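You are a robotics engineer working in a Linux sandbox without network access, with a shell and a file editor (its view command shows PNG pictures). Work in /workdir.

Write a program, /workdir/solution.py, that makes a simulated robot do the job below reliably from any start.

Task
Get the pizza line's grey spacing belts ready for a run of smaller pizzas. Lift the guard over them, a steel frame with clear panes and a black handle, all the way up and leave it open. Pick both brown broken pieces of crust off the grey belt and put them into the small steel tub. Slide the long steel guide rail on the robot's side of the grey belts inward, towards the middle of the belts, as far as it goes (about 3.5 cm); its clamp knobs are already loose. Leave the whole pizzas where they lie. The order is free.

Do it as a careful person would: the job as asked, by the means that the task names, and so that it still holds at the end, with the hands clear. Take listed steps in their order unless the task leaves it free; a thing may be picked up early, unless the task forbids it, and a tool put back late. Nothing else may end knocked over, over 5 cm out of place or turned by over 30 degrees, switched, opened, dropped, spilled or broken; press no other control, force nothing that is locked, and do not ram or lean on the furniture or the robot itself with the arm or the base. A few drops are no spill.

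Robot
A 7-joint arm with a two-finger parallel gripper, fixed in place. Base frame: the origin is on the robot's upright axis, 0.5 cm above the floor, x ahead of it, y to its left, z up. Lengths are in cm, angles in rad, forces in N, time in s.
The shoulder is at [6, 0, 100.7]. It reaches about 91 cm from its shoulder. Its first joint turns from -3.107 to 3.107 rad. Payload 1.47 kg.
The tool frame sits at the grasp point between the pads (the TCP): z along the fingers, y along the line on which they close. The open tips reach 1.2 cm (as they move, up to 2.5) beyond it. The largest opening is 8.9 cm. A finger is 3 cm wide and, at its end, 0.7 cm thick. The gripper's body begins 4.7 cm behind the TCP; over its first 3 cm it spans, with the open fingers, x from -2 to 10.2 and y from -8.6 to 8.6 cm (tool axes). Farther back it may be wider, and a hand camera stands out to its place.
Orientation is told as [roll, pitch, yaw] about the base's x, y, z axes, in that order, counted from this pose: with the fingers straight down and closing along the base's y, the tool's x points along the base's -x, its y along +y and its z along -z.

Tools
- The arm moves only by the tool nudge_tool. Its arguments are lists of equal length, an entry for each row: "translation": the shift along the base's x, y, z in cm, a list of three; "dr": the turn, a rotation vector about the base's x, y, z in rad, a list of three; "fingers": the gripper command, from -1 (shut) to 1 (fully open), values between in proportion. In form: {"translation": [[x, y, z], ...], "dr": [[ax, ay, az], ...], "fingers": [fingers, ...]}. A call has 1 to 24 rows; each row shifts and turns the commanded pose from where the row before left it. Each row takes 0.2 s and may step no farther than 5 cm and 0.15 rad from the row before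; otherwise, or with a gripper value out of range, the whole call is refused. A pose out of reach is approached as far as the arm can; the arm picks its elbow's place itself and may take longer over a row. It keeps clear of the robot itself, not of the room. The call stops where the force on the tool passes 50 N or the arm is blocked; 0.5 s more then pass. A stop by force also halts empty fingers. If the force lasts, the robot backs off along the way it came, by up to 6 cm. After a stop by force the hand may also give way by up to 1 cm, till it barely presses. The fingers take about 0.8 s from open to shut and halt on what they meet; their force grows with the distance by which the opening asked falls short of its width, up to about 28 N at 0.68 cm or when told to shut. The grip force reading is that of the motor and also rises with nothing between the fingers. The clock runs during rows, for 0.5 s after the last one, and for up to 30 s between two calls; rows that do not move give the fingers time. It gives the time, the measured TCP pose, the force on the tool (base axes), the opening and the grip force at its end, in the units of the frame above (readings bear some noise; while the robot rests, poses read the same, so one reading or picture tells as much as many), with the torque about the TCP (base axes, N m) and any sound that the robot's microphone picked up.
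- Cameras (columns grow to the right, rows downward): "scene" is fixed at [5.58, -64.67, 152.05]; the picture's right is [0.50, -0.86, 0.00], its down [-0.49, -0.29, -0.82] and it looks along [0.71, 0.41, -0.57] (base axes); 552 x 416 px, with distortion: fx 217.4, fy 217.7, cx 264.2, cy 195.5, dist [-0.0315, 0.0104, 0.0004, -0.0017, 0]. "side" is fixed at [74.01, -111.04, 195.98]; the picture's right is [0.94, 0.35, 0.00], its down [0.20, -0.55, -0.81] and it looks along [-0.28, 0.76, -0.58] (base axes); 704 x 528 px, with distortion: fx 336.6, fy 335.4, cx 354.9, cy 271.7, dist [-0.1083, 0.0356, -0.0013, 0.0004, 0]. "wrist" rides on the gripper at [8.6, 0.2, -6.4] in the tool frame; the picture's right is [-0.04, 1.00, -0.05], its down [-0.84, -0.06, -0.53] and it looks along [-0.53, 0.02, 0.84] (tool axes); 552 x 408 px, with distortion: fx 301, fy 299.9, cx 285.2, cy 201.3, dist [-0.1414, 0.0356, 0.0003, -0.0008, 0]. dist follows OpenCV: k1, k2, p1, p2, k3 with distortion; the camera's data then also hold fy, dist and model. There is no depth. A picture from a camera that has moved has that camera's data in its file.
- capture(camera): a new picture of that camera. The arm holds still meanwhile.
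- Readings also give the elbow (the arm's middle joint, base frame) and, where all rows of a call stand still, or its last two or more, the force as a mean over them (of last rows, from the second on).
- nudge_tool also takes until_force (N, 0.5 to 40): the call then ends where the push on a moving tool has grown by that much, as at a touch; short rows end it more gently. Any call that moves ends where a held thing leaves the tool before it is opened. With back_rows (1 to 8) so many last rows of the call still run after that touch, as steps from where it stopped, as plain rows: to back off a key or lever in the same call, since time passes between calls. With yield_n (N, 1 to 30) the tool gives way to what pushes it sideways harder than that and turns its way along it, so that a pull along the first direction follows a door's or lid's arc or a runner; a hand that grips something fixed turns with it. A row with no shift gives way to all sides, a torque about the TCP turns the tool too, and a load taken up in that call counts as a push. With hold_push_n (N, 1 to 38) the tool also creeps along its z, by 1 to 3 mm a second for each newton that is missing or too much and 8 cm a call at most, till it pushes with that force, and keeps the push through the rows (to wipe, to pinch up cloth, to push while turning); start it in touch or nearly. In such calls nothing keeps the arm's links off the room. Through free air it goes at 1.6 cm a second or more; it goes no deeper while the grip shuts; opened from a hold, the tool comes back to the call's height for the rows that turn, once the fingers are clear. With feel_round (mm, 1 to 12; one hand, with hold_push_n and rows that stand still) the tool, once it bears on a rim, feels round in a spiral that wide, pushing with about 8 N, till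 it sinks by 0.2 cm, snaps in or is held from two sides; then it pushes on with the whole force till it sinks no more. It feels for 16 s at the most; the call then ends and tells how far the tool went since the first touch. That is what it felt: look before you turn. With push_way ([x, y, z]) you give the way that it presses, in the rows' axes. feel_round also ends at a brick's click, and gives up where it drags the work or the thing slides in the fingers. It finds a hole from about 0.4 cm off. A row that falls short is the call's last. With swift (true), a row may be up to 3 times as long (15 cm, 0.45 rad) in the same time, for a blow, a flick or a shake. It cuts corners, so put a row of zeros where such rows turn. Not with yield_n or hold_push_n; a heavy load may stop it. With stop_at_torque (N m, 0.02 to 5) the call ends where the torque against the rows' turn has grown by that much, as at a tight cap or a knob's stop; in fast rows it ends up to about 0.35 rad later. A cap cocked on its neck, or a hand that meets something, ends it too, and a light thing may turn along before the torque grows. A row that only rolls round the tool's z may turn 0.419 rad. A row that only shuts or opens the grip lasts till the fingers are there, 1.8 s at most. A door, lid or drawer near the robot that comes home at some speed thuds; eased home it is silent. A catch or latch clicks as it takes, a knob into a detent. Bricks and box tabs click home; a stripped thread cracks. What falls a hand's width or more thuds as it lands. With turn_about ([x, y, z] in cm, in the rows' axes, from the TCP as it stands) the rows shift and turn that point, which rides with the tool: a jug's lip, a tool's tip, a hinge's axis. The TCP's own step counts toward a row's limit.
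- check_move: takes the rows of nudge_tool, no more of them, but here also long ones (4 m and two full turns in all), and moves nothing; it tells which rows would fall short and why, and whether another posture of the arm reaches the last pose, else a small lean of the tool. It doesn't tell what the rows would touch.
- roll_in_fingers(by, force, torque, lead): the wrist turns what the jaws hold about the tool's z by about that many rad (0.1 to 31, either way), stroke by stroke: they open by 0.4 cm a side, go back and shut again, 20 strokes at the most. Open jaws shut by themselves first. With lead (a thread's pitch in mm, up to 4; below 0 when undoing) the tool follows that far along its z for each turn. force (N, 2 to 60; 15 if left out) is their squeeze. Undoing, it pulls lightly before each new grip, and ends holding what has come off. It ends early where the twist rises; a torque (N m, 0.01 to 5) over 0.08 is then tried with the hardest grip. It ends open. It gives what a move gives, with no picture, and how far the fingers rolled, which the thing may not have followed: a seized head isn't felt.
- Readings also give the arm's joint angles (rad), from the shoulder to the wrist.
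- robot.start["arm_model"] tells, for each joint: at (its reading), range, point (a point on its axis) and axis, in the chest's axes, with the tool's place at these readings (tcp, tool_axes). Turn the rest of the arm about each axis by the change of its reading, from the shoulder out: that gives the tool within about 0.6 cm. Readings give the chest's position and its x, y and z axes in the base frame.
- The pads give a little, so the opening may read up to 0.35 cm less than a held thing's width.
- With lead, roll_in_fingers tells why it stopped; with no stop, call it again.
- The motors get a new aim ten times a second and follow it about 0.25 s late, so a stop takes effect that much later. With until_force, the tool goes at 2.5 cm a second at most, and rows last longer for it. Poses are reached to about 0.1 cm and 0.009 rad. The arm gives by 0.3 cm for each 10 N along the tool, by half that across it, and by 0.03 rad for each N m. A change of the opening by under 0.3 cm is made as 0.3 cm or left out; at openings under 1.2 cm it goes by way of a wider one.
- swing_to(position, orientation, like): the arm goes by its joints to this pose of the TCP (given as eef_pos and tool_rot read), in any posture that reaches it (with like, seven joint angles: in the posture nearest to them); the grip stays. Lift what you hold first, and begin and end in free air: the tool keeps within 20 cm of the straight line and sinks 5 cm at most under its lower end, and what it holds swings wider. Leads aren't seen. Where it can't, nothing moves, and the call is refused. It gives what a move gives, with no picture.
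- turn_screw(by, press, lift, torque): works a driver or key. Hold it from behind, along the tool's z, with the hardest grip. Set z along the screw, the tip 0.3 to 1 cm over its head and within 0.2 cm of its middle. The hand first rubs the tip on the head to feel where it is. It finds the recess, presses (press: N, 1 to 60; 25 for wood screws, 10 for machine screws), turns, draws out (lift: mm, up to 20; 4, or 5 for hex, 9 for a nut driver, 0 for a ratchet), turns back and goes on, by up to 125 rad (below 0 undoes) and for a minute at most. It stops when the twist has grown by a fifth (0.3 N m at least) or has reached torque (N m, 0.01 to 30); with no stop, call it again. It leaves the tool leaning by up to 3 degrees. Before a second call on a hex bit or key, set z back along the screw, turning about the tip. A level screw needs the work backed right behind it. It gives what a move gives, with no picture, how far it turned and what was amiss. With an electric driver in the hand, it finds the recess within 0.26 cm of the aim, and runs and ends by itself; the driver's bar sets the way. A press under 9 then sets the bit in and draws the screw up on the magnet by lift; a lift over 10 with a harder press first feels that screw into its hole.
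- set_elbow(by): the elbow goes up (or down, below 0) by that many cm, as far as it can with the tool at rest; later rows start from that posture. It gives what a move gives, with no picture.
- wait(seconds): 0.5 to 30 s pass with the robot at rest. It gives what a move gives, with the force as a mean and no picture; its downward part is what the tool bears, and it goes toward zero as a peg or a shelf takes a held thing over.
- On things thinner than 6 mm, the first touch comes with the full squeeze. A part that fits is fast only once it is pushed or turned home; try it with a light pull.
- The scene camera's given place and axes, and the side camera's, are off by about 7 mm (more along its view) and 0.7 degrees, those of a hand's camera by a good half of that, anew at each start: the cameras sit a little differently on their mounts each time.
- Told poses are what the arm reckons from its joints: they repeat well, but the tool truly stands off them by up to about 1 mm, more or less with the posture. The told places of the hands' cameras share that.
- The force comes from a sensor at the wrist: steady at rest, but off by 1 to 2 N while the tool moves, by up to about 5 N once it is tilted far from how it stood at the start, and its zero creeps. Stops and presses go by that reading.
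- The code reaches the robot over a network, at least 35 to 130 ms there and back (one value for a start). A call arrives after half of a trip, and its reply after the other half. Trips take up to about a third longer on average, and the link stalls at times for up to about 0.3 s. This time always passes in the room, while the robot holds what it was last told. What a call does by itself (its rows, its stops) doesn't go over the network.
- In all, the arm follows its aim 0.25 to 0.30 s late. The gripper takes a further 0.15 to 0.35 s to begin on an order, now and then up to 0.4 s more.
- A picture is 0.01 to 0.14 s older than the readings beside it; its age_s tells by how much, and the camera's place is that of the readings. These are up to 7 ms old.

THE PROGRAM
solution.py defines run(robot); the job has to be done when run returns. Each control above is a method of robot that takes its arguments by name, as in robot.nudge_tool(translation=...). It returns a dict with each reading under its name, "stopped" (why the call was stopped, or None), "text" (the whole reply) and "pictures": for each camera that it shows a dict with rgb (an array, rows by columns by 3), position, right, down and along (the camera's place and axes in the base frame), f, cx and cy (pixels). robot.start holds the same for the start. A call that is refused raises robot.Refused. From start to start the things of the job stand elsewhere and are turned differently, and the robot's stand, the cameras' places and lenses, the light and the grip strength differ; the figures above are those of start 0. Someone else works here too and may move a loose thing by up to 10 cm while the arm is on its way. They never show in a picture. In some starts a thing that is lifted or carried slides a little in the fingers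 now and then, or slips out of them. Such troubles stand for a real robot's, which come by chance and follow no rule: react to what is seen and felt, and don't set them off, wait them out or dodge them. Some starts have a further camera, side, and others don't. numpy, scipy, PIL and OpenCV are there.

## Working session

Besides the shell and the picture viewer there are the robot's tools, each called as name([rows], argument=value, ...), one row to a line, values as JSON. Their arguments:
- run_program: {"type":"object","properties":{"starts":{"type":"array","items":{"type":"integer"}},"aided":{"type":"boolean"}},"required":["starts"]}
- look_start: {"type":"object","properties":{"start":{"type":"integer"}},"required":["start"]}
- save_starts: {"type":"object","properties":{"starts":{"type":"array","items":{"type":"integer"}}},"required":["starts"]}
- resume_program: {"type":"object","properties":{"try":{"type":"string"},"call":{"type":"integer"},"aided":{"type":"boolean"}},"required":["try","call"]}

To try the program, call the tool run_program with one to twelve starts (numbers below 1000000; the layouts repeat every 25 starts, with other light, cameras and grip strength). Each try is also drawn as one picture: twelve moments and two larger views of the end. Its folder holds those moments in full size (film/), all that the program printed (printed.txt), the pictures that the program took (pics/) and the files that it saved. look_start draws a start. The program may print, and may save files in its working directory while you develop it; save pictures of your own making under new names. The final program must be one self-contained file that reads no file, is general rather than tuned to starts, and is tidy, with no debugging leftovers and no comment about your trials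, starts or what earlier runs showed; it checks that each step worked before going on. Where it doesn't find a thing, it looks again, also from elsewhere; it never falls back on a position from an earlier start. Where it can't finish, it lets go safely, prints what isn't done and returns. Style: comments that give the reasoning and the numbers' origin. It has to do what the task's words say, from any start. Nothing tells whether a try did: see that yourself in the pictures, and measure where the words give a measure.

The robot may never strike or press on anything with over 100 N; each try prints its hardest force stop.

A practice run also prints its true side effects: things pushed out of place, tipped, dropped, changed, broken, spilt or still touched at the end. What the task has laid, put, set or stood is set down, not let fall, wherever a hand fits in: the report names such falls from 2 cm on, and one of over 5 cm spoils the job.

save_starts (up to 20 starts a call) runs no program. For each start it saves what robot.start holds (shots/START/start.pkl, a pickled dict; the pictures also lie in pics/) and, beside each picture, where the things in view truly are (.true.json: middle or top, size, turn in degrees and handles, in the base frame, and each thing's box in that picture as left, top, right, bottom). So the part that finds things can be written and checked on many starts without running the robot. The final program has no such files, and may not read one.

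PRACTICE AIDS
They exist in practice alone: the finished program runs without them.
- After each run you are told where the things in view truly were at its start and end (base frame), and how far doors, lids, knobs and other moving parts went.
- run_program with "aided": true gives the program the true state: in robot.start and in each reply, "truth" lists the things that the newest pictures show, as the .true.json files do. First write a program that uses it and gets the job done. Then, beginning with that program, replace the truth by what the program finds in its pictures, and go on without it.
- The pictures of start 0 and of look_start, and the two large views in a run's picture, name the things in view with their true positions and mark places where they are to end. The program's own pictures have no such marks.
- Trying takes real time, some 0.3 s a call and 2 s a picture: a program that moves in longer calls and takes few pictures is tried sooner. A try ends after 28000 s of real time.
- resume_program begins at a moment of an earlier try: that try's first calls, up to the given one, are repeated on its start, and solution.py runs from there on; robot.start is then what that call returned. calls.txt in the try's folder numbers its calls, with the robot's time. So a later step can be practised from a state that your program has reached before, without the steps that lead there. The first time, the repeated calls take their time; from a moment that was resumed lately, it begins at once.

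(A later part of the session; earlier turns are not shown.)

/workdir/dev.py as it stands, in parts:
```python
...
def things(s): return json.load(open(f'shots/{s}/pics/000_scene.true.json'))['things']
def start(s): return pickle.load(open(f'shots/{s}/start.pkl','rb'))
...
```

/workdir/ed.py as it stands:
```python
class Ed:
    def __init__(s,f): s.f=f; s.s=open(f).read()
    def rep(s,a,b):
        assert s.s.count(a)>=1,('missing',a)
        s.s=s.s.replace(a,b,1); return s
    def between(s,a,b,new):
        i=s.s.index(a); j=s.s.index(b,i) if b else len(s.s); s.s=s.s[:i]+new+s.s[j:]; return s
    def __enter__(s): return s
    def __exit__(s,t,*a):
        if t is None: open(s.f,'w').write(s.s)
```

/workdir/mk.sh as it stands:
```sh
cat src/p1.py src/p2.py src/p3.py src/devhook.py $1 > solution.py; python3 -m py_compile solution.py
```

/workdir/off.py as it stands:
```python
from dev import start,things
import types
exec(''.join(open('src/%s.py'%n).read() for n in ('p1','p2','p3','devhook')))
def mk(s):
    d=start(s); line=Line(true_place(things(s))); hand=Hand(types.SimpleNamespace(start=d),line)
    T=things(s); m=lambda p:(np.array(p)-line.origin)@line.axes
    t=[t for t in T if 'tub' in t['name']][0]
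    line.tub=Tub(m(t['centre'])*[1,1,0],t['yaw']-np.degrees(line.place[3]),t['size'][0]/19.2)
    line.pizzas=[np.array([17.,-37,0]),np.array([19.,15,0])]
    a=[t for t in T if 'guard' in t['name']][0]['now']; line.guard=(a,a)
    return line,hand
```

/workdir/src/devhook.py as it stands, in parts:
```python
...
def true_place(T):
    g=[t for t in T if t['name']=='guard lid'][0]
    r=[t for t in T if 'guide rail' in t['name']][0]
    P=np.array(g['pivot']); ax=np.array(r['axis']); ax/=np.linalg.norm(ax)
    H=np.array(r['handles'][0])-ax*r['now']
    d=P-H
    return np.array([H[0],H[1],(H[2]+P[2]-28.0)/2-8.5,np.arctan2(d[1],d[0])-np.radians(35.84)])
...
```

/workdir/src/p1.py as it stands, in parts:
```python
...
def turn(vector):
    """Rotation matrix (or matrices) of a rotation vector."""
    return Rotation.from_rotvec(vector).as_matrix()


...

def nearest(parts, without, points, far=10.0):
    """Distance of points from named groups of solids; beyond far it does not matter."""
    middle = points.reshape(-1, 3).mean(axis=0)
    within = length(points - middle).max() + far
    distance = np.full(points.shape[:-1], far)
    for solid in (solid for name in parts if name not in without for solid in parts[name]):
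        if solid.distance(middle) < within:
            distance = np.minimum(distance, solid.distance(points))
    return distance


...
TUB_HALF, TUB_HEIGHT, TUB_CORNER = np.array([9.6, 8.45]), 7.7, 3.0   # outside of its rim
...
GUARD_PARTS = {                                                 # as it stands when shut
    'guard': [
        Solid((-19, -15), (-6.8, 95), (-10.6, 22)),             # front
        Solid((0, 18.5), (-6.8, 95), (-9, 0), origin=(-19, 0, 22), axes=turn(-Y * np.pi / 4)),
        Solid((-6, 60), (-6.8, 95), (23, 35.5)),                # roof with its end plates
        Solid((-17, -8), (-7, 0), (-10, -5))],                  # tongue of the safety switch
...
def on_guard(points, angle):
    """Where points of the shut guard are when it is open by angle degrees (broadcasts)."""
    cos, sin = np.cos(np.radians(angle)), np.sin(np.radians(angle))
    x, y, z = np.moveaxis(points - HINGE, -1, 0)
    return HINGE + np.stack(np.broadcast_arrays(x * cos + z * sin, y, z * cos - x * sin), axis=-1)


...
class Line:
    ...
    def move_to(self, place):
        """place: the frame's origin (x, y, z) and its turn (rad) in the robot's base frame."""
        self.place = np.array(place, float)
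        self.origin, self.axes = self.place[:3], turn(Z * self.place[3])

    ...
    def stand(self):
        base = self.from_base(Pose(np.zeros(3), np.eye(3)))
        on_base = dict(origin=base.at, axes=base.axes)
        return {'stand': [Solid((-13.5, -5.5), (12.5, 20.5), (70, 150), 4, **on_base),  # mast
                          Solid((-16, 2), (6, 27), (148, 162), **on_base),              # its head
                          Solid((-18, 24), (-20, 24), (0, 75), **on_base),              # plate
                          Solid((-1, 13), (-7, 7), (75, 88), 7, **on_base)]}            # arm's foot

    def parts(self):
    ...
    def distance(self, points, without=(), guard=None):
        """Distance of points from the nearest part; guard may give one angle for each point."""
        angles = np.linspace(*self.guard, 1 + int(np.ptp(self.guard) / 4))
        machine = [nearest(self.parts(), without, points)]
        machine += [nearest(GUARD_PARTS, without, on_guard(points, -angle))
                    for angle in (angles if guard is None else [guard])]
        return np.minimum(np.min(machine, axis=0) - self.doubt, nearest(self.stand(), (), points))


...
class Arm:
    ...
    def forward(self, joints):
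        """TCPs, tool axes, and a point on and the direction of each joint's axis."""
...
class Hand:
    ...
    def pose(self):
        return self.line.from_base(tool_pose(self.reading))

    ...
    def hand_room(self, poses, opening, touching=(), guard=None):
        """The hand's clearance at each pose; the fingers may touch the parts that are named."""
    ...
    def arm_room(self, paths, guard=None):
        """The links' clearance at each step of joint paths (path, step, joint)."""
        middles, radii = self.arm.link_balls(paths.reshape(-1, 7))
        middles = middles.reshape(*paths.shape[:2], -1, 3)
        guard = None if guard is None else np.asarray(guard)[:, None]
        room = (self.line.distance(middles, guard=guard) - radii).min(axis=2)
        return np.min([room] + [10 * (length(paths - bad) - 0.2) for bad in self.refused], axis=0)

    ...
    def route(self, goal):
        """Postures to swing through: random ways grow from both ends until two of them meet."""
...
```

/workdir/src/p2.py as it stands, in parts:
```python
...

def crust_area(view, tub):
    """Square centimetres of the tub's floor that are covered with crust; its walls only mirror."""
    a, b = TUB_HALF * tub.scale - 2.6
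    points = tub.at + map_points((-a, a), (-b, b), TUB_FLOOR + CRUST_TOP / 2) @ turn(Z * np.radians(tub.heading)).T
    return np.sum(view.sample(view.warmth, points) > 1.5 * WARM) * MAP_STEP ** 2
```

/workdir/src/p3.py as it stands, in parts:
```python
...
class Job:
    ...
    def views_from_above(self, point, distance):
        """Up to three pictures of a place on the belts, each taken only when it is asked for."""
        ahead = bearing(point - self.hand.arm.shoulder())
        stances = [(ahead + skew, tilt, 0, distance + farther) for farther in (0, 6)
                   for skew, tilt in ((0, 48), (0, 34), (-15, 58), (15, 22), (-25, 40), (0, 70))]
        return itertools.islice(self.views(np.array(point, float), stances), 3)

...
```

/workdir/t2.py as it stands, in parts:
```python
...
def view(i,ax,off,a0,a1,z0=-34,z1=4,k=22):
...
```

```bash
cd /workdir && cat src/p3.py; cat src/devhook.py; cat t22.py
```

```text
# ------------------------------------------------------------------------------ ways of working

FINGER_GAP = 0.1        # between fingers and belt in a pinch: the arm's own accuracy
SQUEEZE = 0.55          # crust is soft: shut fingers tear it, this part of its width takes 1 to 2 N
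CRUSTS = 2              # from the task
FORK_PLAY = 0.9         # lets the bar roll and slide between the fingers
BAR_WIDTH = 1.65        # the handle's bar, as the gripper reads it


def nearest_heading(heading, wanted):
    """Of a line's two directions, the one nearer to a wanted heading."""
    return wanted + (heading - wanted + 90) % 180 - 90


def fork_pose(angle, slant, side, back=0.4):
    """Fingers above and below the handle's bar, with the camera downstream.

    slant: degrees that they point up against the guard; side: degrees that they point downstream.
    """
    axes = turn(Y * np.radians(angle - slant)) @ aim(side, 90, -90)
    return Pose(on_guard(handle_bar(4.0), angle) - axes[:, 2] * back, axes)


def lift_paths(first):
    """Guard angles and fork poses for lifting the guard, the highest and squarest first.

    The handle ends 78 cm over the belts, where the arm cannot stand square to the guard, so the
    bar rolls in a loose fork. Its way must always cross the fingers, or it would slide out of them.
    """
    for top, side in itertools.product((51, 50, 49, 48, 47, 45, 42), (10, -10, 25, -25, 40)):
        angles = np.linspace(first, top, 33)
        poses = [fork_pose(angle, np.interp(angle, [4, 18, top - 3], [-5, 15, 55]),
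                           np.interp(angle, [20, top], [side, 32])) for angle in angles]
        approach = [shifted(poses[0], -poses[0].axes[:, 2] * back) for back in (8, 6, 4, 2)]
        yield np.r_[[first] * len(approach), angles], approach + poses


def poke_path(first):
    """Guard angles and poses of shut fingers that push the handle up from below, past the stop."""
    angles = np.r_[[first] * 3, np.linspace(first, GUARD_OPEN + 1.2, 12)]
    poses = []
    for angle, back in zip(angles, np.r_[6, 4, 2, np.zeros(12)]):
        axes = turn(Y * np.radians(angle - 82)) @ aim(25, 90)
        poses.append(Pose(on_guard(handle_bar(2.0), angle) - axes[:, 2] * (3.8 + back), axes))
    return angles, poses


def pick_ways(crust, shoulder):
    """Ways to a pinch on a crust: from above, down to the belt, then along it round the crust.

    The last stretch is for crusts beyond the sensor rod, which the camera has to pass beneath.
    """
    ahead, ways = bearing(crust.at - shoulder), []
    for across, skew in itertools.product((0, 90), (0, -12, 12, -24, 24)):
        long, wide = (crust.width, crust.length) if across else (crust.length, crust.width)
        heading = nearest_heading(crust.heading + across, ahead) + skew
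        opening = min(WIDEST, wide + 2.8 + 3 * abs(np.sin(np.radians(skew))))
        for tilt, short in itertools.product((0, 12, 22, 30, 38, 46, 54, 59, 63), (0, 0.6, 1.2)):
            axes = aim(heading, tilt)
            # Only a corner of each pad is as low as the crust; this is where that part is centred.
            patch = np.interp(tilt, [0, 12, 22, 30, 63], [1.5, 1.0, 0.4, 0.1, -0.2])
            pinch = Pose(crust.at - level(heading) * (patch + short) + Z * FINGER_GAP
                         - lowest_corner(axes, wide), axes)
            cost = 0.25 * wide + (skew / 28) ** 2 + 25 * (short / long) ** 2 + tilt / 120
            for slide in (0, 2, 3.5, 5, 6.5, 8, 10, 13, 16):
                low = shifted(pinch, -level(heading) * slide)
                above = shifted(low, Z * 5.5 - level(heading) * 1.5)
                ways.append(Way(cost + slide / 60, [above, low, pinch], opening))
    return ways


def drop_ways(tub, opening, shoulder, taken):
    """Ways from over the tub's rim to its floor; taken: where crusts lie in it already."""
    ahead, ways = bearing(tub.at - shoulder), []
    for skew, tilt in itertools.product((0, -20, 20, -40, 40), (10, 18, 24, 30, 36, 44, 52)):
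        heading = ahead + skew
        axes = aim(heading, tilt)
        for forward, aside, short in itertools.product(np.arange(-3, 5, 1.5), (0, -1.5, 1.5),
                                                       (0, 1.2, 2.4)):
            spot = tub.at + level(heading) * forward + level(heading + 90) * aside
            low = Pose(spot + Z * (TUB_FLOOR + short) - lowest_corner(axes, opening), axes)
            over = shifted(low, Z * (TUB_HEIGHT + 3.5 - short) - level(heading) * tilt / 12)
            crowded = sum(max(0, 1 - length((spot - other)[:2]) / 5) for other in taken)
            ways.append(Way(0.5 * short ** 2 + crowded + abs(skew) / 300, [over, low], opening))
    return ways


def carry_ways(first, last, opening):
    """Ways along the belts, low and well inside their edges, past the laser eye's near side."""
    ways = [Way(0.3, [first, shifted(first, Z * max(0, last.at[2] - first.at[2])), last], opening)]
    heading = bearing(last.axes[:, 2])
    for x, z, tilt in itertools.product((11, 8, 5, 2), (9.5, 12, 15), (30, 42, 54)):
        past = Pose(np.array([x, -33.0, z]), aim(heading / 2, tilt))
        before = shifted(past, Y * max(0, first.at[1] + 28))
        risen = Pose(np.array([x, -43.0, max(z, last.at[2])]), past.axes)
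        poses = [first, before, past, risen, last] if first.at[1] > -33 else [first, risen, last]
        ways.append(Way((11 - x) / 40 + z / 40, poses, opening))
    return ways


def rail_ways(slid):
    """Ways of shut fingers down beside the rail's outer edge and on to its stop."""
    ways = []
    for y, heading, tilt in itertools.product((-13, -16, -20), (0, 15, 30), (15, 5, 25, 35)):
        edge = RAIL_OUTER + (y - RAIL_KINK) * np.tan(np.radians(RAIL_FLARE))
        touch = Pose(np.array([edge - FINGER_HALF - 0.15, y, RAIL_TOP]), aim(heading, tilt))
        beside = shifted(touch, X * (slid - 2.5))
        poses = [shifted(beside, Z * 6), beside, shifted(touch, X * RAIL_TRAVEL)]
        ways.append(Way(-y / 100 + heading / 200 + abs(tilt - 15) / 100, poses, 0.0))
    return ways


# -------------------------------------------------------------------------------------- the job

class Job:
    def __init__(self, robot):
        self.robot = robot
        self.line = Line([0, 0, BELT_HEIGHT, 0])
        self.hand = Hand(robot, self.line)
        view, tool = View(robot.start['pictures']['wrist'], self.line, robot.start), self.hand.pose
        self.lens = tool.axes.T @ (view.pose.at - tool.at)      # the hand's camera, in tool axes
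        self.sight = tool.axes.T @ view.pose.axes[:, 2]
        self.lens_error = find_lens_error(view)
        self.laid = []                      # where crusts were let go, from the tub's middle
        self.in_tub, self.covered = 0, 0.0  # the crusts in it, and the area they were seen to cover

    # ---- looking

    def picture(self):
        picture = self.robot.capture(camera='wrist')['pictures']['wrist']
        if self.lens_error is None and self.hand.opening > 4:
            self.lens_error = find_lens_error(View(picture, self.line, self.hand.reading))
        return View(picture, self.line, self.hand.reading, self.lens_error)

    def views(self, point, stances):
        """Pictures of a point, from each stance (heading, tilt, roll, distance) that has room."""
        for heading, tilt, roll, distance in stances:
            axes = aim(heading, tilt, roll)
            if self.hand.go(Pose(point - axes @ (self.lens + self.sight * distance), axes)):
                yield self.picture()

    def views_from_above(self, point, distance):
        """Up to three pictures of a place on the belts, each taken only when it is asked for."""
        ahead = bearing(point - self.hand.arm.shoulder())
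        stances = [(ahead + skew, tilt, 0, distance + farther) for farther in (0, 6)
                   for skew, tilt in ((0, 48), (0, 34), (-15, 58), (15, 22), (-25, 40), (0, 70))]
        return itertools.islice(self.views(np.array(point, float), stances), 3)

    def find_line(self):
        """Place the line roughly by the fixed cameras, then finely by the hand's camera."""
        hand, line = self.hand, self.line
        views = [View(picture, line) for camera, picture in self.robot.start['pictures'].items()
                 if camera != 'wrist']
        rough = find_place(views, close=False)
        for angle in (0, -0.8, -0.8, 2.4):  # failing that, look round by turning the hand in place
            if rough is None:
                hand.move([Pose(hand.pose.at, turn(Z * angle) @ hand.pose.axes)], until_force=5)
                views.append(self.picture())
                rough = find_place(views, close=False)
        if rough is None:
            raise Trouble('the blue belt is not to be seen')
        line.move_to(rough)
        line.doubt, views = 4.0, []         # a fixed camera's 0.7 degrees, twice over, at 1.5 m
        if self.lens_error is not None:
            hand.grip(0)                    # shut fingers hide less
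        for y in (-50, -28, -62, -40):
            for view in itertools.islice(self.views_from_above((12, y, 0), 50), 1):
                views.append(view)
                place = find_place(views, close=True)
                if place is not None and length(place - rough) < 12:
                    line.move_to(place)
                    line.doubt = 0.0
                    line.tub = line.tub or find_tub(view)
                    line.pizzas = find_pizzas(view, line.pizzas)
                    if len(views) > 1:
                        return
        raise Trouble('the blue belt is not clear from close by')

    # ---- the guard

    def see_guard(self, likely):
        """The guard's angle, by its handle; it is looked for first where it is likely to be."""
        for angle in sorted((4, 20, 35, 50), key=lambda angle: abs(angle - likely)):
            tilt = np.interp(angle, [4, 50], [70, 115])
            stances = [(heading, tilt + more, -90, 27) for more in (0, -18, 18)
                       for heading in (45, 25, 5, 65, -15)]
            for view in itertools.islice(self.views(on_guard(handle_bar(1.0), angle), stances), 3):
                seen = find_guard(view)
                if seen is not None:
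                    self.line.guard = (seen, seen)
                    return seen
        raise Trouble("the guard's handle is not to be seen")

    def open_guard(self):
        angle = self.see_guard(self.line.guard[0])
        if angle < 40:
            self.lift_guard(angle)
            angle = self.see_guard(GUARD_OPEN)
        short = 1.0                         # degrees: 1.6 cm at the handle, as well as it is seen
        if 40 <= angle < GUARD_OPEN - short:
            short = 2.5 if self.push_guard_home(angle) else short
            angle = self.see_guard(GUARD_OPEN)
        if angle < GUARD_OPEN - short:
            raise Trouble(f'the guard stands at {angle:.0f} of {GUARD_OPEN:.0f} degrees')

    def lift_guard(self, angle):
        hand = self.hand
        lifts = [(hand.plan(poses, angles), angles, poses) for angles, poses in lift_paths(angle)
                 if hand.arm.spare_reach(poses[-1]) > 0.5]
        lifts = [lift for lift in lifts if lift[0]]
        if not lifts:
            raise Trouble("the guard's handle is out of reach")
        plan, angles, poses = max(lifts, key=lambda lift: lift[1][-1] + 2 * min(lift[0].room, 2.5))
        hand.swing(plan.joints)
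        hand.grip(5.0)
        hand.move(poses[:5], until_force=6)
        try:
            hand.grip(0)
            if not BAR_WIDTH - 0.6 < hand.opening < BAR_WIDTH + 2.4:    # off centre, one pad halts
                raise Trouble(f'the fingers shut to {hand.opening:.1f} cm at the handle')
            hand.grip(hand.opening + FORK_PLAY)
            hand.move(poses[5:8], until_force=40)
            hand.grip(BAR_WIDTH + FORK_PLAY)
            hand.move(poses[8:-4], step=2.0)
            hand.follow(poses[-4:], until_force=25)                     # the stop may come first
        finally:
            reached = angles[np.argmin([length(pose.at - hand.pose.at) for pose in poses])]
            self.line.guard = (angle if reached < 40 else reached, GUARD_OPEN if reached > 30 else reached)
            hand.grip(max(hand.asked, BAR_WIDTH + FORK_PLAY))
            hand.follow([shifted(hand.pose, -hand.pose.axes[:, 2] * 10)])

    def push_guard_home(self, angle):
        """Push the handle up with shut fingers, which reach farther; True if the stop is felt."""
        hand = self.hand
        angles, poses = poke_path(angle)
        plan = hand.plan(poses, np.minimum(angles, GUARD_OPEN))
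        if not plan:
            raise Trouble("the guard's stop is out of reach")
        hand.grip(0)
        hand.swing(plan.joints)
        stopped = hand.follow(poses, step=0.4, until_force=25)
        self.line.guard = (angle, GUARD_OPEN)
        hand.move([shifted(hand.pose, -hand.pose.axes[:, 2] * 10)])
        return bool(stopped)

    # ---- the crusts

    def see_crusts(self):
        """The crusts on the grey belt or, while one is missing, wherever it may have fallen."""
        places = [self.views_from_above((x, y, 0), 33) for x, y in
                  ((9, -14), (10, -36), (6, -60), (10, -80), (24, -60), (22, -14))]
        for views in places * 3:
            for view in itertools.islice(views, 1):
                self.line.pizzas = find_pizzas(view, self.line.pizzas)
                crusts = find_crusts(view)
                if crusts or self.in_tub >= CRUSTS:
                    return crusts
        return []

    def see_tub(self):
        """Find the tub, first where it was last seen; gives the picture that shows it."""
        points = [self.line.tub.at - 3 * X] if self.line.tub else []
        for point, distance in zip(points + [(12, -60, 0), (12, -78, 0)], (38, 50, 50)):
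            for view in self.views_from_above(point, distance):
                tub = find_tub(view)
                if tub:
                    self.line.tub = tub
                    return view
        raise Trouble('the tub is not to be seen')

    def check_tub(self, laid):
        """Count one more crust in the tub if more of its floor is covered than before.

        A crust covers 10 to 15 square cm. One that was laid there may hide the other beneath it.
        """
        covered = crust_area(self.see_tub())
        self.in_tub += bool(covered > max(5, self.covered + (-2 if laid else 4)))
        self.covered = covered

    def clear_crusts(self):
        failures = 0
        while failures < 6:
            crusts = sorted(self.see_crusts(), key=lambda crust: crust.at[0])
            if not crusts:
                break
            crust = crusts.pop(failures // 2 % len(crusts))     # the nearest, unless it resists
            self.line.crusts = crusts
            if not self.line.tub:
                self.see_tub()
            try:
                self.pick(*self.approach(crust))
                self.put_in_tub()
                self.check_tub(laid=True)
            except Trouble as trouble:
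                print(f'Trying again: {trouble}.')
                failures += 1
                self.back_out()
                self.check_tub(laid=False)
        if failures == 6 or self.in_tub < CRUSTS:
            raise Trouble(f'{self.in_tub} of {CRUSTS} are seen in the tub')

    def approach(self, crust):
        """Open the fingers over a crust and look again from there; the crust and the way to it."""
        hand = self.hand
        for _ in range(3):
            under = 'pizza' if crust.at[2] else 'belts'
            way, plan = hand.choose(pick_ways(crust, hand.arm.shoulder()), (under,))
            if way is None:
                raise Trouble('a crust lies where the fingers cannot get at it')
            hand.swing(plan.joints)
            hand.grip(way.opening)
            before, crusts = crust, find_crusts(self.picture())
            if not crusts:
                break
            crust, *self.line.crusts = sorted(crusts, key=lambda seen: length(seen.at - before.at))
            turned = nearest_heading(crust.heading, before.heading) - before.heading
            if length(crust.at - before.at) < 0.8 and abs(turned) < 20:
                return crust, [shifted(pose, crust.at - before.at) for pose in way.poses]
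        raise Trouble('the crust is no longer where it was seen')

    def pick(self, crust, poses):
        hand, (above, low, pinch) = self.hand, poses
        middle = (crust.at + Z * CRUST_TOP / 2 - pinch.at) @ pinch.axes
        hand.move([above, shifted(low, Z * 1.3)], until_force=3)
        touched = hand.follow([shifted(low, -Z * 1.5)], step=0.12, until_force=1.5)
        felt = (hand.pose.at + lowest_corner(hand.pose.axes, hand.opening) - crust.at) * Z
        log('felt', felt, 'slide', pinch.at - low.at, 'tilt', np.degrees(np.arccos(-pinch.axes[2, 2])), crust)
        if not touched or felt[2] > 1:
            raise Trouble('the belt is not felt where it was seen')
        above, low, pinch = (shifted(pose, felt) for pose in poses)
        hand.move([low])
        hand.move([pinch], step=0.4, until_force=5)
        hand.grip(SQUEEZE * crust.width)
        # The crust may swivel about the pinch, so it is given the room of a whole circle.
        circle = turn(np.outer(np.arange(12) * np.pi / 6, Y)) @ X * (crust.length / 2 - 1.2)
        hand.load = np.c_[middle + circle, np.ones(12)]
        hand.move([shifted(pinch, Z * 0.25), shifted(low, Z * 0.25), above], step=0.6,
                  until_force=10)
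        self.check_hold()

    def check_hold(self):
        """The crust is too soft and light to be felt, so look; gives the picture."""
        view = self.picture()
        if not holds_crust(view):
            self.hand.load = NO_LOAD
            raise Trouble('the crust is not between the fingers')
        return view

    def carry(self, goal, posture):
        """Take the crust to a pose: along the belts, or by a swing if the wrist must unwind."""
        hand = self.hand
        way, _ = hand.choose(carry_ways(hand.pose, goal, hand.opening), from_here=True)
        log('carry', way and way.cost)
        if way:
            hand.move(way.poses[1:], step=2.0)
        if not way or not hand.plan(subdivide([goal, shifted(goal, -Z * 10)], 1, 1), from_here=True):
            hand.swing(posture)

    def put_in_tub(self):
        hand, line = self.hand, self.line
        opening = hand.opening / SQUEEZE + 1
        for _ in range(4):
            tub, taken = line.tub, [line.tub.at + spot for spot in self.laid]
            way, plan = hand.choose(drop_ways(tub, opening, hand.arm.shoulder(), taken), ('belts',))
            if way is None:
                raise Trouble('the tub is out of reach')
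            over, low = way.poses
            log('drop', way.cost, low.at - line.tub.at, np.degrees(np.arccos(-low.axes[2, 2])), plan.room)
            self.carry(over, plan.joints)
            line.tub = find_tub(self.check_hold())      # it may have been moved meanwhile
            if line.tub is None:
                self.see_tub()
            elif (length(line.tub.at - tub.at) < 0.8
                  and abs(nearest_heading(line.tub.heading, tub.heading) - tub.heading) < 8):
                break
        else:
            raise Trouble('the tub is seen somewhere else each time')
        over, low = (shifted(pose, line.tub.at - tub.at) for pose in way.poses)
        if not hand.follow([over, shifted(low, Z * 1.5)], until_force=3):
            hand.follow([shifted(low, -Z * 0.7)], step=0.15, until_force=1.5)
        log('let go', hand.pose.at - low.at, hand.opening)
        if hand.pose.at[2] > low.at[2] + 2 * CRUST_TOP:
            hand.move([over])
            raise Trouble("the hand was stopped above the tub's floor")
        self.check_hold()
        self.laid.append(hand.pose.at + hand.pose.axes @ hand.load[:, :3].mean(axis=0) - line.tub.at)
        hand.grip(opening)
        hand.load = NO_LOAD
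        hand.move([over], step=1.2)

    # ---- the rail

    def slide_rail(self):
        hand, line = self.hand, self.line
        way, plan = hand.choose(rail_ways(line.rail), ('rail',))
        if way is None:
            raise Trouble('the rail is out of reach')
        above, beside, home = way.poses
        beyond = shifted(home, X * 2)
        hand.grip(0)
        hand.swing(plan.joints)
        hand.move([beside], until_force=4)

        def push(force):
            if not hand.follow([beyond], step=0.15, until_force=force):
                raise Trouble('the rail or its stop is not felt')
            return hand.pose.at[0]

        out = push(2) - line.rail
        for force in (16, 28, 40):          # push no harder than it takes to reach the stop
            push(force)
            hand.move([shifted(hand.pose, -X)])
            line.rail = push(2) - out       # a light touch tells where it stays by itself
            log('rail', force, line.rail, hand.pose.at[0] - home.at[0])
            if line.rail > RAIL_TRAVEL - 0.3:
                break
        hand.move([shifted(hand.pose, -X * 2.5), above])
        if line.rail < RAIL_TRAVEL - 0.7:
            raise Trouble(f'the rail went only {line.rail:.1f} cm')

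    # ---- after trouble

    def back_out(self):
        """Set down what is held, then go back the way the hand came until it has room again."""
        hand = self.hand
        if len(hand.load):
            hand.follow([shifted(hand.pose, -Z * hand.pose.at[2])], step=0.4, until_force=2)
            hand.grip(hand.opening / SQUEEZE + 1)
            hand.load = NO_LOAD
        for pose in hand.trail[::-1]:
            if hand.hand_room([hand.pose], hand.opening)[0] > 2:
                break
            hand.follow([pose], until_force=15)

    def attempt(self, step, tries):
        """Run a step until its checks pass; gives the last trouble if they never do."""
        for _ in range(tries):
            try:
                return step()
            except (Trouble, self.robot.Refused) as error:
                trouble = error
                log('TROUBLE', error)
                self.back_out()
        return trouble


def run(robot):
    job = Job(robot)
    trouble = job.attempt(job.find_line, 2)
    if trouble:
        print(f'Nothing is done: {trouble}.')
        return
    # The guard comes first to make room for the hand, and the rail after the crusts for the same
    # reason. The last look at the guard shows that it has stayed up, and leaves the hand clear.
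    job.attempt(job.open_guard, 3)
    for part, step in (('putting the crusts into the tub', job.clear_crusts),
                       ('sliding the rail in', job.slide_rail),
                       ('opening the guard', job.open_guard)):
        trouble = job.attempt(step, 2)
        if trouble:
            print(f'Not done: {part}; {trouble}.')


# ---- development only
import pickle, time, traceback
np.set_printoptions(precision=2,suppress=True,linewidth=220)
def true_place(T):
    g=[t for t in T if t['name']=='guard lid'][0]
    r=[t for t in T if 'guide rail' in t['name']][0]
    P=np.array(g['pivot']); ax=np.array(r['axis']); ax/=np.linalg.norm(ax)
    H=np.array(r['handles'][0])-ax*r['now']
    d=P-H
    return np.array([H[0],H[1],(H[2]+P[2]-28.0)/2-8.5,np.arctan2(d[1],d[0])-np.radians(35.84)])
def true_crusts(T,L):
    out=[]
    for t in T:
        if 'crust' in t['name']:
            c=(np.array(t['centre'])-L.origin)@L.axes
            if 'corners' in t:
                K=(np.array(t['corners'])-L.origin)@L.axes
                (_,_),(a,b),h=cv2.minAreaRect(K[:,:2].astype('f4'))
                if a<b: a,b,h=b,a,h+90
            else: a,b,h=5,3,0
            out.append(Crust(np.array([c[0],c[1],PIZZA_TOP if c[2]>1.9 else 0]),(h+90)%180-90,a,b))
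    return out
SPY=[None]; LABEL=['']
def log(*a):
    if SPY[0]: print('     ',*a,file=SPY[0].out,flush=True)
    if a[0]=='TROUBLE': print(*a)
class Spy:
    def __init__(s,robot):
        s.r=robot; s.start=robot.start; s.Refused=robot.Refused; s.truth=robot.start.get('truth'); s.n=0
        s.L=Line(true_place(s.truth)) if s.truth else None
        s.out=open('spy.txt','w'); s.last=None; s.pics=[]; s.reading={k:v for k,v in s.start.items() if k not in('pictures','truth','text')}
    def get(s,n): return [t for t in s.truth if n in t['name']]
    def m(s,p): return (np.array(p)-s.L.origin)@s.L.axes
    def __getattr__(s,name):
        def call(**kw):
            try: r=getattr(s.r,name)(**kw)
            except s.r.Refused as e:
                print('   REFUSED',name,e,np.array(kw.get('like',0)),file=s.out,flush=True); print('REFUSED',name,np.array(kw.get('like',0))); raise
            s.n+=1
            t='%d %s %s'%(s.n,name,{k:v for k,v in kw.items() if k not in('translation','dr','fingers','like','position','orientation')} or '')
            if 'eef_pos' in r:
                p=s.m(r['eef_pos']) if s.L else np.array(r['eef_pos']); F=np.array(r['wrist_force'])@(s.L.axes if s.L else np.eye(3))
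                t+=' t%.0f p%s F%s w%.2f g%.0f q%s'%(r['t'],p,F.round(1),r['gripper_width'],r['grip_force'],np.array(r['joint angles']))
                if 'like' in kw and abs(np.array(kw['like'])-r['joint angles']).max()>.25: t+=' UNLIKE %s'%np.array(kw['like'])
                if r['stopped']: t+=' STOP '+r['stopped'][:90]
                for k in r:
                    if 'sound' in k or 'hear' in k: t+=' SOUND %s'%r[k]
            if r.get('truth'):
                names={x['name'] for x in r['truth']}
                s.truth=r['truth']+[x for x in s.truth if x['name'] not in names]
                st=str([x['now'] if 'now' in x else s.m(x['centre']).round(1).tolist() for n in ('guard','guide rail','crust','tub') for x in s.get(n)])
                if st!=s.last: t+='\n      TRUTH '+st; s.last=st
            if name=='capture':
                fs=[f.name for f in traceback.extract_stack()]
                LABEL[0]=[l for f,l in (('find_line','survey'),('see_guard','guard'),('see_crusts','crusts'),('see_tub','tubcheck'),('approach','close'),('pick','held'),('put_in_tub','overtub'),('call','other')) if f in fs][0]
                t+=' '+LABEL[0]+' cpu%.0f'%time.process_time()
                P=dict(r['pictures'][kw['camera']]); P['rgb']=cv2.imencode('.png',P['rgb'])[1]
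                s.pics.append(dict(label=LABEL[0],camera=kw['camera'],n=s.n,picture=P,truth=s.truth,seen=r.get('truth'),place=s.L.place if s.L else None,reading=s.reading,used=JOB[0].line.place.copy()))
                pickle.dump(s.pics,open('views.pkl','wb'))
            elif 'eef_pos' in r: s.reading={k:v for k,v in r.items() if k not in('pictures','truth','text')}
            print(t,file=s.out,flush=True)
            return r
        return call

JOB=[None]
if 'Job' in globals():
    _run=run; _init=Job.__init__
    def _i(self,robot): JOB[0]=self; _init(self,robot)
    Job.__init__=_i
    def run(robot):
        SPY[0]=Spy(robot); _run(SPY[0]); print('cpu',round(time.process_time()),'t',SPY[0].reading['t'],'calls',SPY[0].n)
        if SPY[0].L: print('place error',SPY[0].m(JOB[0].line.origin),round(np.degrees((JOB[0].line.place[3]-SPY[0].L.place[3]+np.pi)%(2*np.pi)-np.pi),2))
# offline: can the first survey pose be reached with the doubt margin, in all layouts and with place errors
from off import *
import types
class F:
    class Refused(Exception): pass
    def __init__(s,d): s.start=d
for s in range(25):
    d=start(s); tp=true_place(things(s)); out=[]
    for dx,dy in ((0,0),(-3,-3),(3,3)):
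        f=F(d); job=Job(f); job.line.move_to(tp+np.r_[turn(Z*tp[3])@[dx,dy,0],0]); job.line.doubt=4; h=job.hand
        h.reading=dict(d,gripper_width=0); TL,TH=mk(s); TH.reading=h.reading
        def sw(goal):
            c=[h.joints,*h.route(goal)]; P=np.vstack([np.linspace(a,b,30) for a,b in zip(c,c[1:])]); r=TH.room(P); out.append('%d corners room %.1f (start %.1f)'%(len(c)-1,r.min(),r[0]))
        h.swing=sw; job.picture=lambda:1; t0=time.time()
        try: next(job.views_from_above((12,-50,0),50))
        except Exception as e: out.append(repr(e))
        out.append('%.1fs |'%(time.time()-t0))
    print(s,*out)
```

```bash
cd /workdir && python3 - <<'E'
from ed import Ed
with Ed('src/p1.py') as e:
    e.rep("def nearest(parts, without, points, far=10.0):","def nearest(parts, without, points, far):")
    e.rep("""        machine = [nearest(self.parts(), without, points)]
        machine += [nearest(GUARD_PARTS, without, on_guard(points, -angle))
                    for angle in (angles if guard is None else [guard])]
        return np.minimum(np.min(machine, axis=0) - self.doubt, nearest(self.stand(), (), points))""",
"""        far = 10.0 + self.doubt             # the thickest link's radius and ample clearance
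        machine = [nearest(self.parts(), without, points, far)]
        machine += [nearest(GUARD_PARTS, without, on_guard(points, -angle), far)
                    for angle in (angles if guard is None else [guard])]
        return np.minimum(np.min(machine, axis=0) - self.doubt,
                          nearest(self.stand(), (), points, far))""")
with Ed('src/p2.py') as e:
    e.rep("def crust_area(view, tub):","def crust_area(view):")
    e.rep("    a, b = TUB_HALF * tub.scale - 2.6","    tub = view.line.tub\n    a, b = TUB_HALF * tub.scale - 2.6")
E
sh mk.sh; cat off.py; OMP_NUM_THREADS=1 timeout 550 python3 t22.py
```

```text
from dev import start,things
import types
exec(''.join(open('src/%s.py'%n).read() for n in ('p1','p2','p3','devhook')))
def mk(s):
    d=start(s); line=Line(true_place(things(s))); hand=Hand(types.SimpleNamespace(start=d),line)
    T=things(s); m=lambda p:(np.array(p)-line.origin)@line.axes
    t=[t for t in T if 'tub' in t['name']][0]
    line.tub=Tub(m(t['centre'])*[1,1,0],t['yaw']-np.degrees(line.place[3]),t['size'][0]/19.2)
    line.pizzas=[np.array([17.,-37,0]),np.array([19.,15,0])]
    a=[t for t in T if 'guard' in t['name']][0]['now']; line.guard=(a,a)
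    return line,hand
0 1 corners room 4.0 (start 4.0) 0.0s | 1 corners room 4.0 (start 4.0) 0.0s | 1 corners room 4.0 (start 4.0) 0.0s |
1 2 corners room 3.1 (start 4.0) 0.1s | 1 corners room 3.5 (start 4.0) 0.0s | 1 corners room 4.0 (start 4.0) 0.0s |
2 1 corners room 4.0 (start 4.0) 0.0s | 1 corners room 3.4 (start 4.0) 0.0s | 1 corners room 4.0 (start 4.0) 0.0s |
3 1 corners room 4.0 (start 4.0) 0.0s | 1 corners room 4.0 (start 4.0) 0.0s | 1 corners room 4.0 (start 4.0) 0.0s |
4 1 corners room 4.0 (start 4.0) 0.0s | 1 corners room 4.0 (start 4.0) 0.0s | 1 corners room 4.0 (start 4.0) 0.0s |
5 1 corners room 4.0 (start 4.0) 0.0s | 1 corners room 4.0 (start 4.0) 0.0s | 1 corners room 4.0 (start 4.0) 0.0s |
6 2 corners room 4.0 (start 4.0) 0.1s | 2 corners room 4.0 (start 4.0) 0.1s | 1 corners room 4.0 (start 4.0) 0.0s |
7 1 corners room 4.0 (start 4.0) 0.0s | 1 corners room 3.2 (start 4.0) 0.0s | 1 corners room 4.0 (start 4.0) 0.0s |
8 2 corners room 4.0 (start 4.0) 0.1s | 3 corners room 4.0 (start 4.0) 0.3s | 1 corners room 4.0 (start 4.0) 0.0s |
9 1 corners room 4.0 (start 4.0) 0.0s | 1 corners room 3.5 (start 4.0) 0.0s | 1 corners room 4.0 (start 4.0) 0.0s |
10 1 corners room 4.0 (start 4.0) 0.0s | 1 corners room 4.0 (start 4.0) 0.0s | 1 corners room 4.0 (start 4.0) 0.0s |
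11 1 corners room 3.6 (start 4.0) 0.0s | 1 corners room 3.7 (start 4.0) 0.0s | 1 corners room 4.0 (start 4.0) 0.0s |
12 1 corners room 3.9 (start 4.0) 0.0s | 1 corners room 3.5 (start 4.0) 0.0s | 1 corners room 3.5 (start 4.0) 0.0s |
13 2 corners room 4.0 (start 4.0) 0.2s | 3 corners room 3.3 (start 4.0) 0.3s | 2 corners room 4.0 (start 4.0) 0.2s |
14 2 corners room 4.0 (start 4.0) 0.1s | 2 corners room 4.0 (start 4.0) 0.2s | 2 corners room 4.0 (start 4.0) 0.1s |
15 3 corners room 4.0 (start 4.0) 0.3s | 3 corners room 3.5 (start 4.0) 0.4s | 2 corners room 4.0 (start 4.0) 0.2s |
16 1 corners room 4.0 (start 4.0) 0.0s | 2 corners room 3.3 (start 4.0) 0.1s | 1 corners room 4.0 (start 4.0) 0.0s |
17 2 corners room 4.0 (start 4.0) 0.1s | 2 corners room 4.0 (start 4.0) 0.2s | 1 corners room 4.0 (start 4.0) 0.0s |
18 1 corners room 4.0 (start 4.0) 0.0s | 1 corners room 4.0 (start 4.0) 0.0s | 1 corners room 4.0 (start 4.0) 0.0s |
19 3 corners room 3.6 (start 4.0) 0.4s | 3 corners room -1.6 (start 4.0) 0.5s | 4 corners room 3.2 (start 4.0) 0.5s |
20 2 corners room 3.5 (start 4.0) 0.1s | 3 corners room 3.0 (start 4.0) 0.7s | 1 corners room 3.7 (start 4.0) 0.0s |
21 3 corners room 3.5 (start 4.0) 0.1s | 4 corners room 3.4 (start 4.0) 0.8s | 1 corners room 3.6 (start 4.0) 0.0s |
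22 2 corners room 4.0 (start 4.0) 0.1s | 2 corners room 3.7 (start 4.0) 0.1s | 1 corners room 4.0 (start 4.0) 0.0s |
23 1 corners room 3.3 (start 4.0) 0.0s | 2 corners room 3.6 (start 4.0) 0.2s | 1 corners room 4.0 (start 4.0) 0.0s |
24 3 corners room 3.6 (start 4.0) 0.1s | 3 corners room 4.0 (start 4.0) 0.1s | 2 corners room 4.0 (start 4.0) 0.2s |
```

```bash
cd /workdir && cat > t23.py <<'E'
from off import *
class F:
    class Refused(Exception): pass
    def __init__(s,d): s.start=d
for s in (19,21,24,15):
    d=start(s); tp=true_place(things(s)); out=[]
    for dx,dy in ((0,0),(-3,-3),):
        f=F(d); job=Job(f); job.line.move_to(tp+np.r_[turn(Z*tp[3])@[dx,dy,0],0]); job.line.doubt=4; h=job.hand
        h.reading=dict(d,gripper_width=0); TL,TH=mk(s); TH.reading=h.reading
        def sw(goal):
            c=[h.joints,*h.route(goal)]; P=np.vstack([np.linspace(a,b,8) for a,b in zip(c,c[1:])]); 
            for H in (h,TH):
                at,axes,_,_=H.arm.forward(P)
                print(' hand',H.hand_room(list(map(Pose,at,axes)),0).round(1)); print(' arm ',H.arm_room(P[None])[0].round(1))
            print(s,TH.pose.at,np.array(c))
        h.swing=sw; job.picture=lambda:1
        next(job.views_from_above((12,-50,0),50))
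E
OMP_NUM_THREADS=1 python3 t23.py
```

```text
 hand [-5.8 -4.1 -2.9 -1.5 -0.1  1.5  3.3  5.1  5.1 -0.4 -2.2 -1.9  6.1  6.1  6.1  6.1  6.1  6.1  6.1  6.1  6.1  6.1  6.1  6.1]
 arm  [4.  4.  4.  4.  4.  4.  4.  4.  4.  4.  4.  4.  4.  4.  4.  4.  4.  4.  4.  4.  4.  4.  3.9 3.6]
 hand [6.1 6.1 6.1 6.1 6.1 6.1 6.1 6.1 6.1 6.1 6.1 6.1 6.1 6.1 6.1 6.1 6.1 6.1 6.1 6.1 6.1 6.1 6.1 6.1]
 arm  [4.  4.  4.  4.  4.  4.  4.  4.  4.  4.  4.  4.  4.  4.  4.  4.  4.  4.  4.  4.  4.  4.  3.9 3.6]
19 [-23.77   8.14  32.93] [[ 1.44 -0.37 -0.84  1.48 -0.29  1.91 -2.6 ]
 [ 1.26 -0.42 -0.39  1.34 -0.39  1.74 -1.65]
 [ 0.06 -0.88 -0.71  1.35 -0.6   1.11 -0.52]
 [-0.27 -0.68 -0.58  2.01 -0.71  0.95  0.47]]
 hand [-8.  -6.  -3.5 -0.5  2.9  6.1  6.1  6.1  6.1  6.1  6.1  6.1  4.7  3.9  6.1  6.1  6.1  6.1  6.1  6.1  6.1  6.1  6.1  6.1]
 arm  [ 2.3  4.   4.   4.   4.   4.   1.5 -1.6 -1.6 -0.4  0.7  1.6  2.3  2.9  3.3  0.9  0.9 -0.6 -0.6 -0.4 -0.6 -0.   1.5  3.5]
 hand [6.1 6.1 6.1 6.1 6.1 6.1 6.1 6.1 6.1 6.1 6.1 6.1 6.1 6.1 6.1 6.1 6.1 6.1 6.1 6.1 6.1 6.1 6.1 6.1]
 arm  [ 4.   4.   4.   4.   4.   4.   1.5 -1.6 -1.6 -0.4  0.7  1.6  2.3  2.9  3.3  0.9  0.9 -0.6 -0.6 -0.4 -0.6 -0.   1.5  3.5]
19 [-23.77   8.14  32.93] [[ 1.44 -0.37 -0.84  1.48 -0.29  1.91 -2.6 ]
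 [ 0.76 -0.47  0.17  1.38 -0.33  1.48 -1.82]
 [-0.45 -0.7  -0.16  1.62 -0.18  0.88 -1.31]
 [-1.68 -0.59  0.29  2.07  0.35  0.82 -0.26]]
 hand [6.1 6.1 6.1 6.1 6.1 6.1 6.1 6.1 6.1 6.1 4.1 3.3 6.1 6.1 6.1 6.1 6.1 6.1 6.1 6.1 6.1 6.1 6.1 6.1]
 arm  [4.  4.  4.  4.  4.  4.  4.  4.  4.  4.  4.  4.  4.  4.  4.  4.  4.  4.  4.  4.  3.9 3.8 3.6 3.5]
 hand [6.1 6.1 6.1 6.1 6.1 6.1 6.1 6.1 6.1 6.1 6.1 6.1 6.1 6.1 6.1 6.1 6.1 6.1 6.1 6.1 6.1 6.1 6.1 6.1]
 arm  [4.  4.  4.  4.  4.  4.  4.  4.  4.  4.  4.  4.  4.  4.  4.  4.  4.  4.  4.  4.  3.9 3.8 3.6 3.5]
21 [-40.84 -15.48  33.52] [[ 1.28 -0.67 -0.46  1.74 -0.31  2.   -2.37]
 [ 1.11 -0.56 -0.33  1.6  -0.3   2.02 -1.48]
 [-0.13 -0.76 -0.64  1.96 -0.51  0.82  0.06]
 [-0.3  -0.65 -0.51  2.06 -0.56  0.86  0.36]]
 hand [6.1 6.1 5.3 5.4 4.8 4.5 5.8 6.1 6.1 4.8 4.5 5.5 6.1 6.1 6.1 6.1 6.1 6.1 6.1 6.1 6.1 6.1 4.8 3.5 3.5 6.1 6.1 6.1 6.1 6.1 6.1 6.1]
 arm  [4.  4.  4.  4.  4.  4.  4.  4.  4.  4.  4.  4.  3.8 3.7 4.  4.  4.  4.  4.  4.  4.  4.  4.  4.  4.  4.  4.  4.  3.7 3.5 3.4 3.5]
 hand [6.1 6.1 6.1 6.1 6.1 6.1 6.1 6.1 6.1 6.1 6.1 6.1 6.1 6.1 6.1 6.1 6.1 6.1 6.1 6.1 6.1 6.1 6.1 5.6 5.6 6.1 6.1 6.1 6.1 6.1 6.1 6.1]
 arm  [4.  4.  4.  4.  4.  4.  4.  4.  4.  4.  4.  4.  3.8 3.7 4.  4.  4.  4.  4.  4.  4.  4.  4.  4.  4.  4.  4.  4.  3.7 3.5 3.4 3.5]
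21 [-40.84 -15.48  33.52] [[ 1.28 -0.67 -0.46  1.74 -0.31  2.   -2.37]
 [-0.   -0.67 -0.35  1.95  0.28  1.7  -1.37]
 [-0.76 -0.42  0.04  1.89 -0.18  1.35 -0.98]
 [-1.48 -0.44  0.36  2.31  0.6   1.01 -0.44]
 [-1.68 -0.67  0.36  2.11  0.52  0.88 -0.41]]
 hand [6.1 6.1 6.1 6.1 6.1 6.1 6.1 6.1 6.1 6.1 6.1 6.1 6.1 6.1 6.1 6.1 6.1 6.1 6.1 6.1 6.1 6.1 6.1 6.1]
 arm  [4.  4.  4.  4.  4.  4.  4.  4.  4.  4.  4.  3.6 3.8 4.  4.  4.  4.  4.  4.  4.  4.  4.  4.  4. ]
 hand [6.1 6.1 6.1 6.1 6.1 6.1 6.1 6.1 6.1 6.1 6.1 6.1 6.1 6.1 6.1 6.1 6.1 6.1 6.1 6.1 6.1 6.1 6.1 6.1]
 arm  [4.  4.  4.  4.  4.  4.  4.  4.  4.  4.  4.  3.6 3.8 4.  4.  4.  4.  4.  4.  4.  4.  4.  4.  4. ]
24 [-29.62 -53.37  32.15] [[-1.89 -0.88  0.57  1.7   0.53  2.17  1.96]
 [-1.58 -0.52  0.64  1.78  0.19  2.06  1.79]
 [-0.1  -0.41  0.17  2.06 -0.02  0.97  0.38]
 [-0.12 -0.51  0.07  2.06 -0.03  0.75  0.08]]
 hand [6.1 6.1 6.1 6.1 6.1 6.1 6.1 6.1 6.1 6.1 6.1 6.1 6.1 6.1 6.1 6.1 6.1 6.1 6.1 6.1 6.1 6.1 6.1 6.1]
 arm  [4. 4. 4. 4. 4. 4. 4. 4. 4. 4. 4. 4. 4. 4. 4. 4. 4. 4. 4. 4. 4. 4. 4. 4.]
 hand [6.1 6.1 6.1 6.1 6.1 6.1 6.1 6.1 6.1 6.1 6.1 6.1 6.1 6.1 6.1 6.1 6.1 6.1 6.1 6.1 6.1 6.1 6.1 6.1]
 arm  [4. 4. 4. 4. 4. 4. 4. 4. 4. 4. 4. 4. 4. 4. 4. 4. 4. 4. 4. 4. 4. 4. 4. 4.]
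24 [-29.62 -53.37  32.15] [[-1.89 -0.88  0.57  1.7   0.53  2.17  1.96]
 [-1.58 -0.54  0.64  1.79  0.19  2.07  1.78]
 [-0.32 -0.37  0.08  2.03  0.09  1.08  0.66]
 [-0.15 -0.59  0.06  2.12 -0.04  0.78  0.09]]
 hand [6.1 5.5 4.3 3.7 3.6 4.6 4.6 5.  5.  4.3 5.9 6.1 6.1 6.1 6.1 6.1 6.1 6.1 6.1 6.1 6.1 6.1 6.1 6.1]
 arm  [4. 4. 4. 4. 4. 4. 4. 4. 4. 4. 4. 4. 4. 4. 4. 4. 4. 4. 4. 4. 4. 4. 4. 4.]
 hand [6.1 6.1 6.1 6.1 6.1 6.1 6.1 6.1 6.1 6.1 6.1 6.1 6.1 6.1 6.1 6.1 6.1 6.1 6.1 6.1 6.1 6.1 6.1 6.1]
 arm  [4. 4. 4. 4. 4. 4. 4. 4. 4. 4. 4. 4. 4. 4. 4. 4. 4. 4. 4. 4. 4. 4. 4. 4.]
15 [-37.24   1.63  32.94] [[ 1.83 -0.62 -0.93  1.45 -0.55  2.03 -2.4 ]
 [ 0.97 -0.58 -0.66  1.34 -0.19  1.86 -1.22]
 [-0.16 -0.52 -0.29  1.18 -0.25  1.12 -0.67]
 [-0.95 -0.19 -0.03  1.78 -0.06  0.72  0.08]]
 hand [4.4 5.4 6.1 6.1 6.1 6.1 6.1 6.1 6.1 6.1 4.5 5.4 6.1 6.1 6.1 6.1 6.1 6.1 6.1 6.1 6.1 6.1 6.1 6.1]
 arm  [4.  4.  4.  4.  4.  4.  4.  4.  4.  4.  4.  4.  4.  4.  4.  3.7 3.7 3.5 3.6 4.  4.  4.  4.  4. ]
 hand [6.1 6.1 6.1 6.1 6.1 6.1 6.1 6.1 6.1 6.1 6.1 6.1 6.1 6.1 6.1 6.1 6.1 6.1 6.1 6.1 6.1 6.1 6.1 6.1]
 arm  [4.  4.  4.  4.  4.  4.  4.  4.  4.  4.  4.  4.  4.  4.  4.  3.7 3.7 3.5 3.6 4.  4.  4.  4.  4. ]
15 [-37.24   1.63  32.94] [[ 1.83 -0.62 -0.93  1.45 -0.55  2.03 -2.4 ]
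 [ 1.14 -0.35 -0.3   1.35 -0.67  1.8  -1.4 ]
 [-0.25 -0.56 -0.25  1.23 -0.23  1.12 -0.67]
 [-1.07 -0.25  0.03  1.84 -0.04  0.72  0.06]]
```

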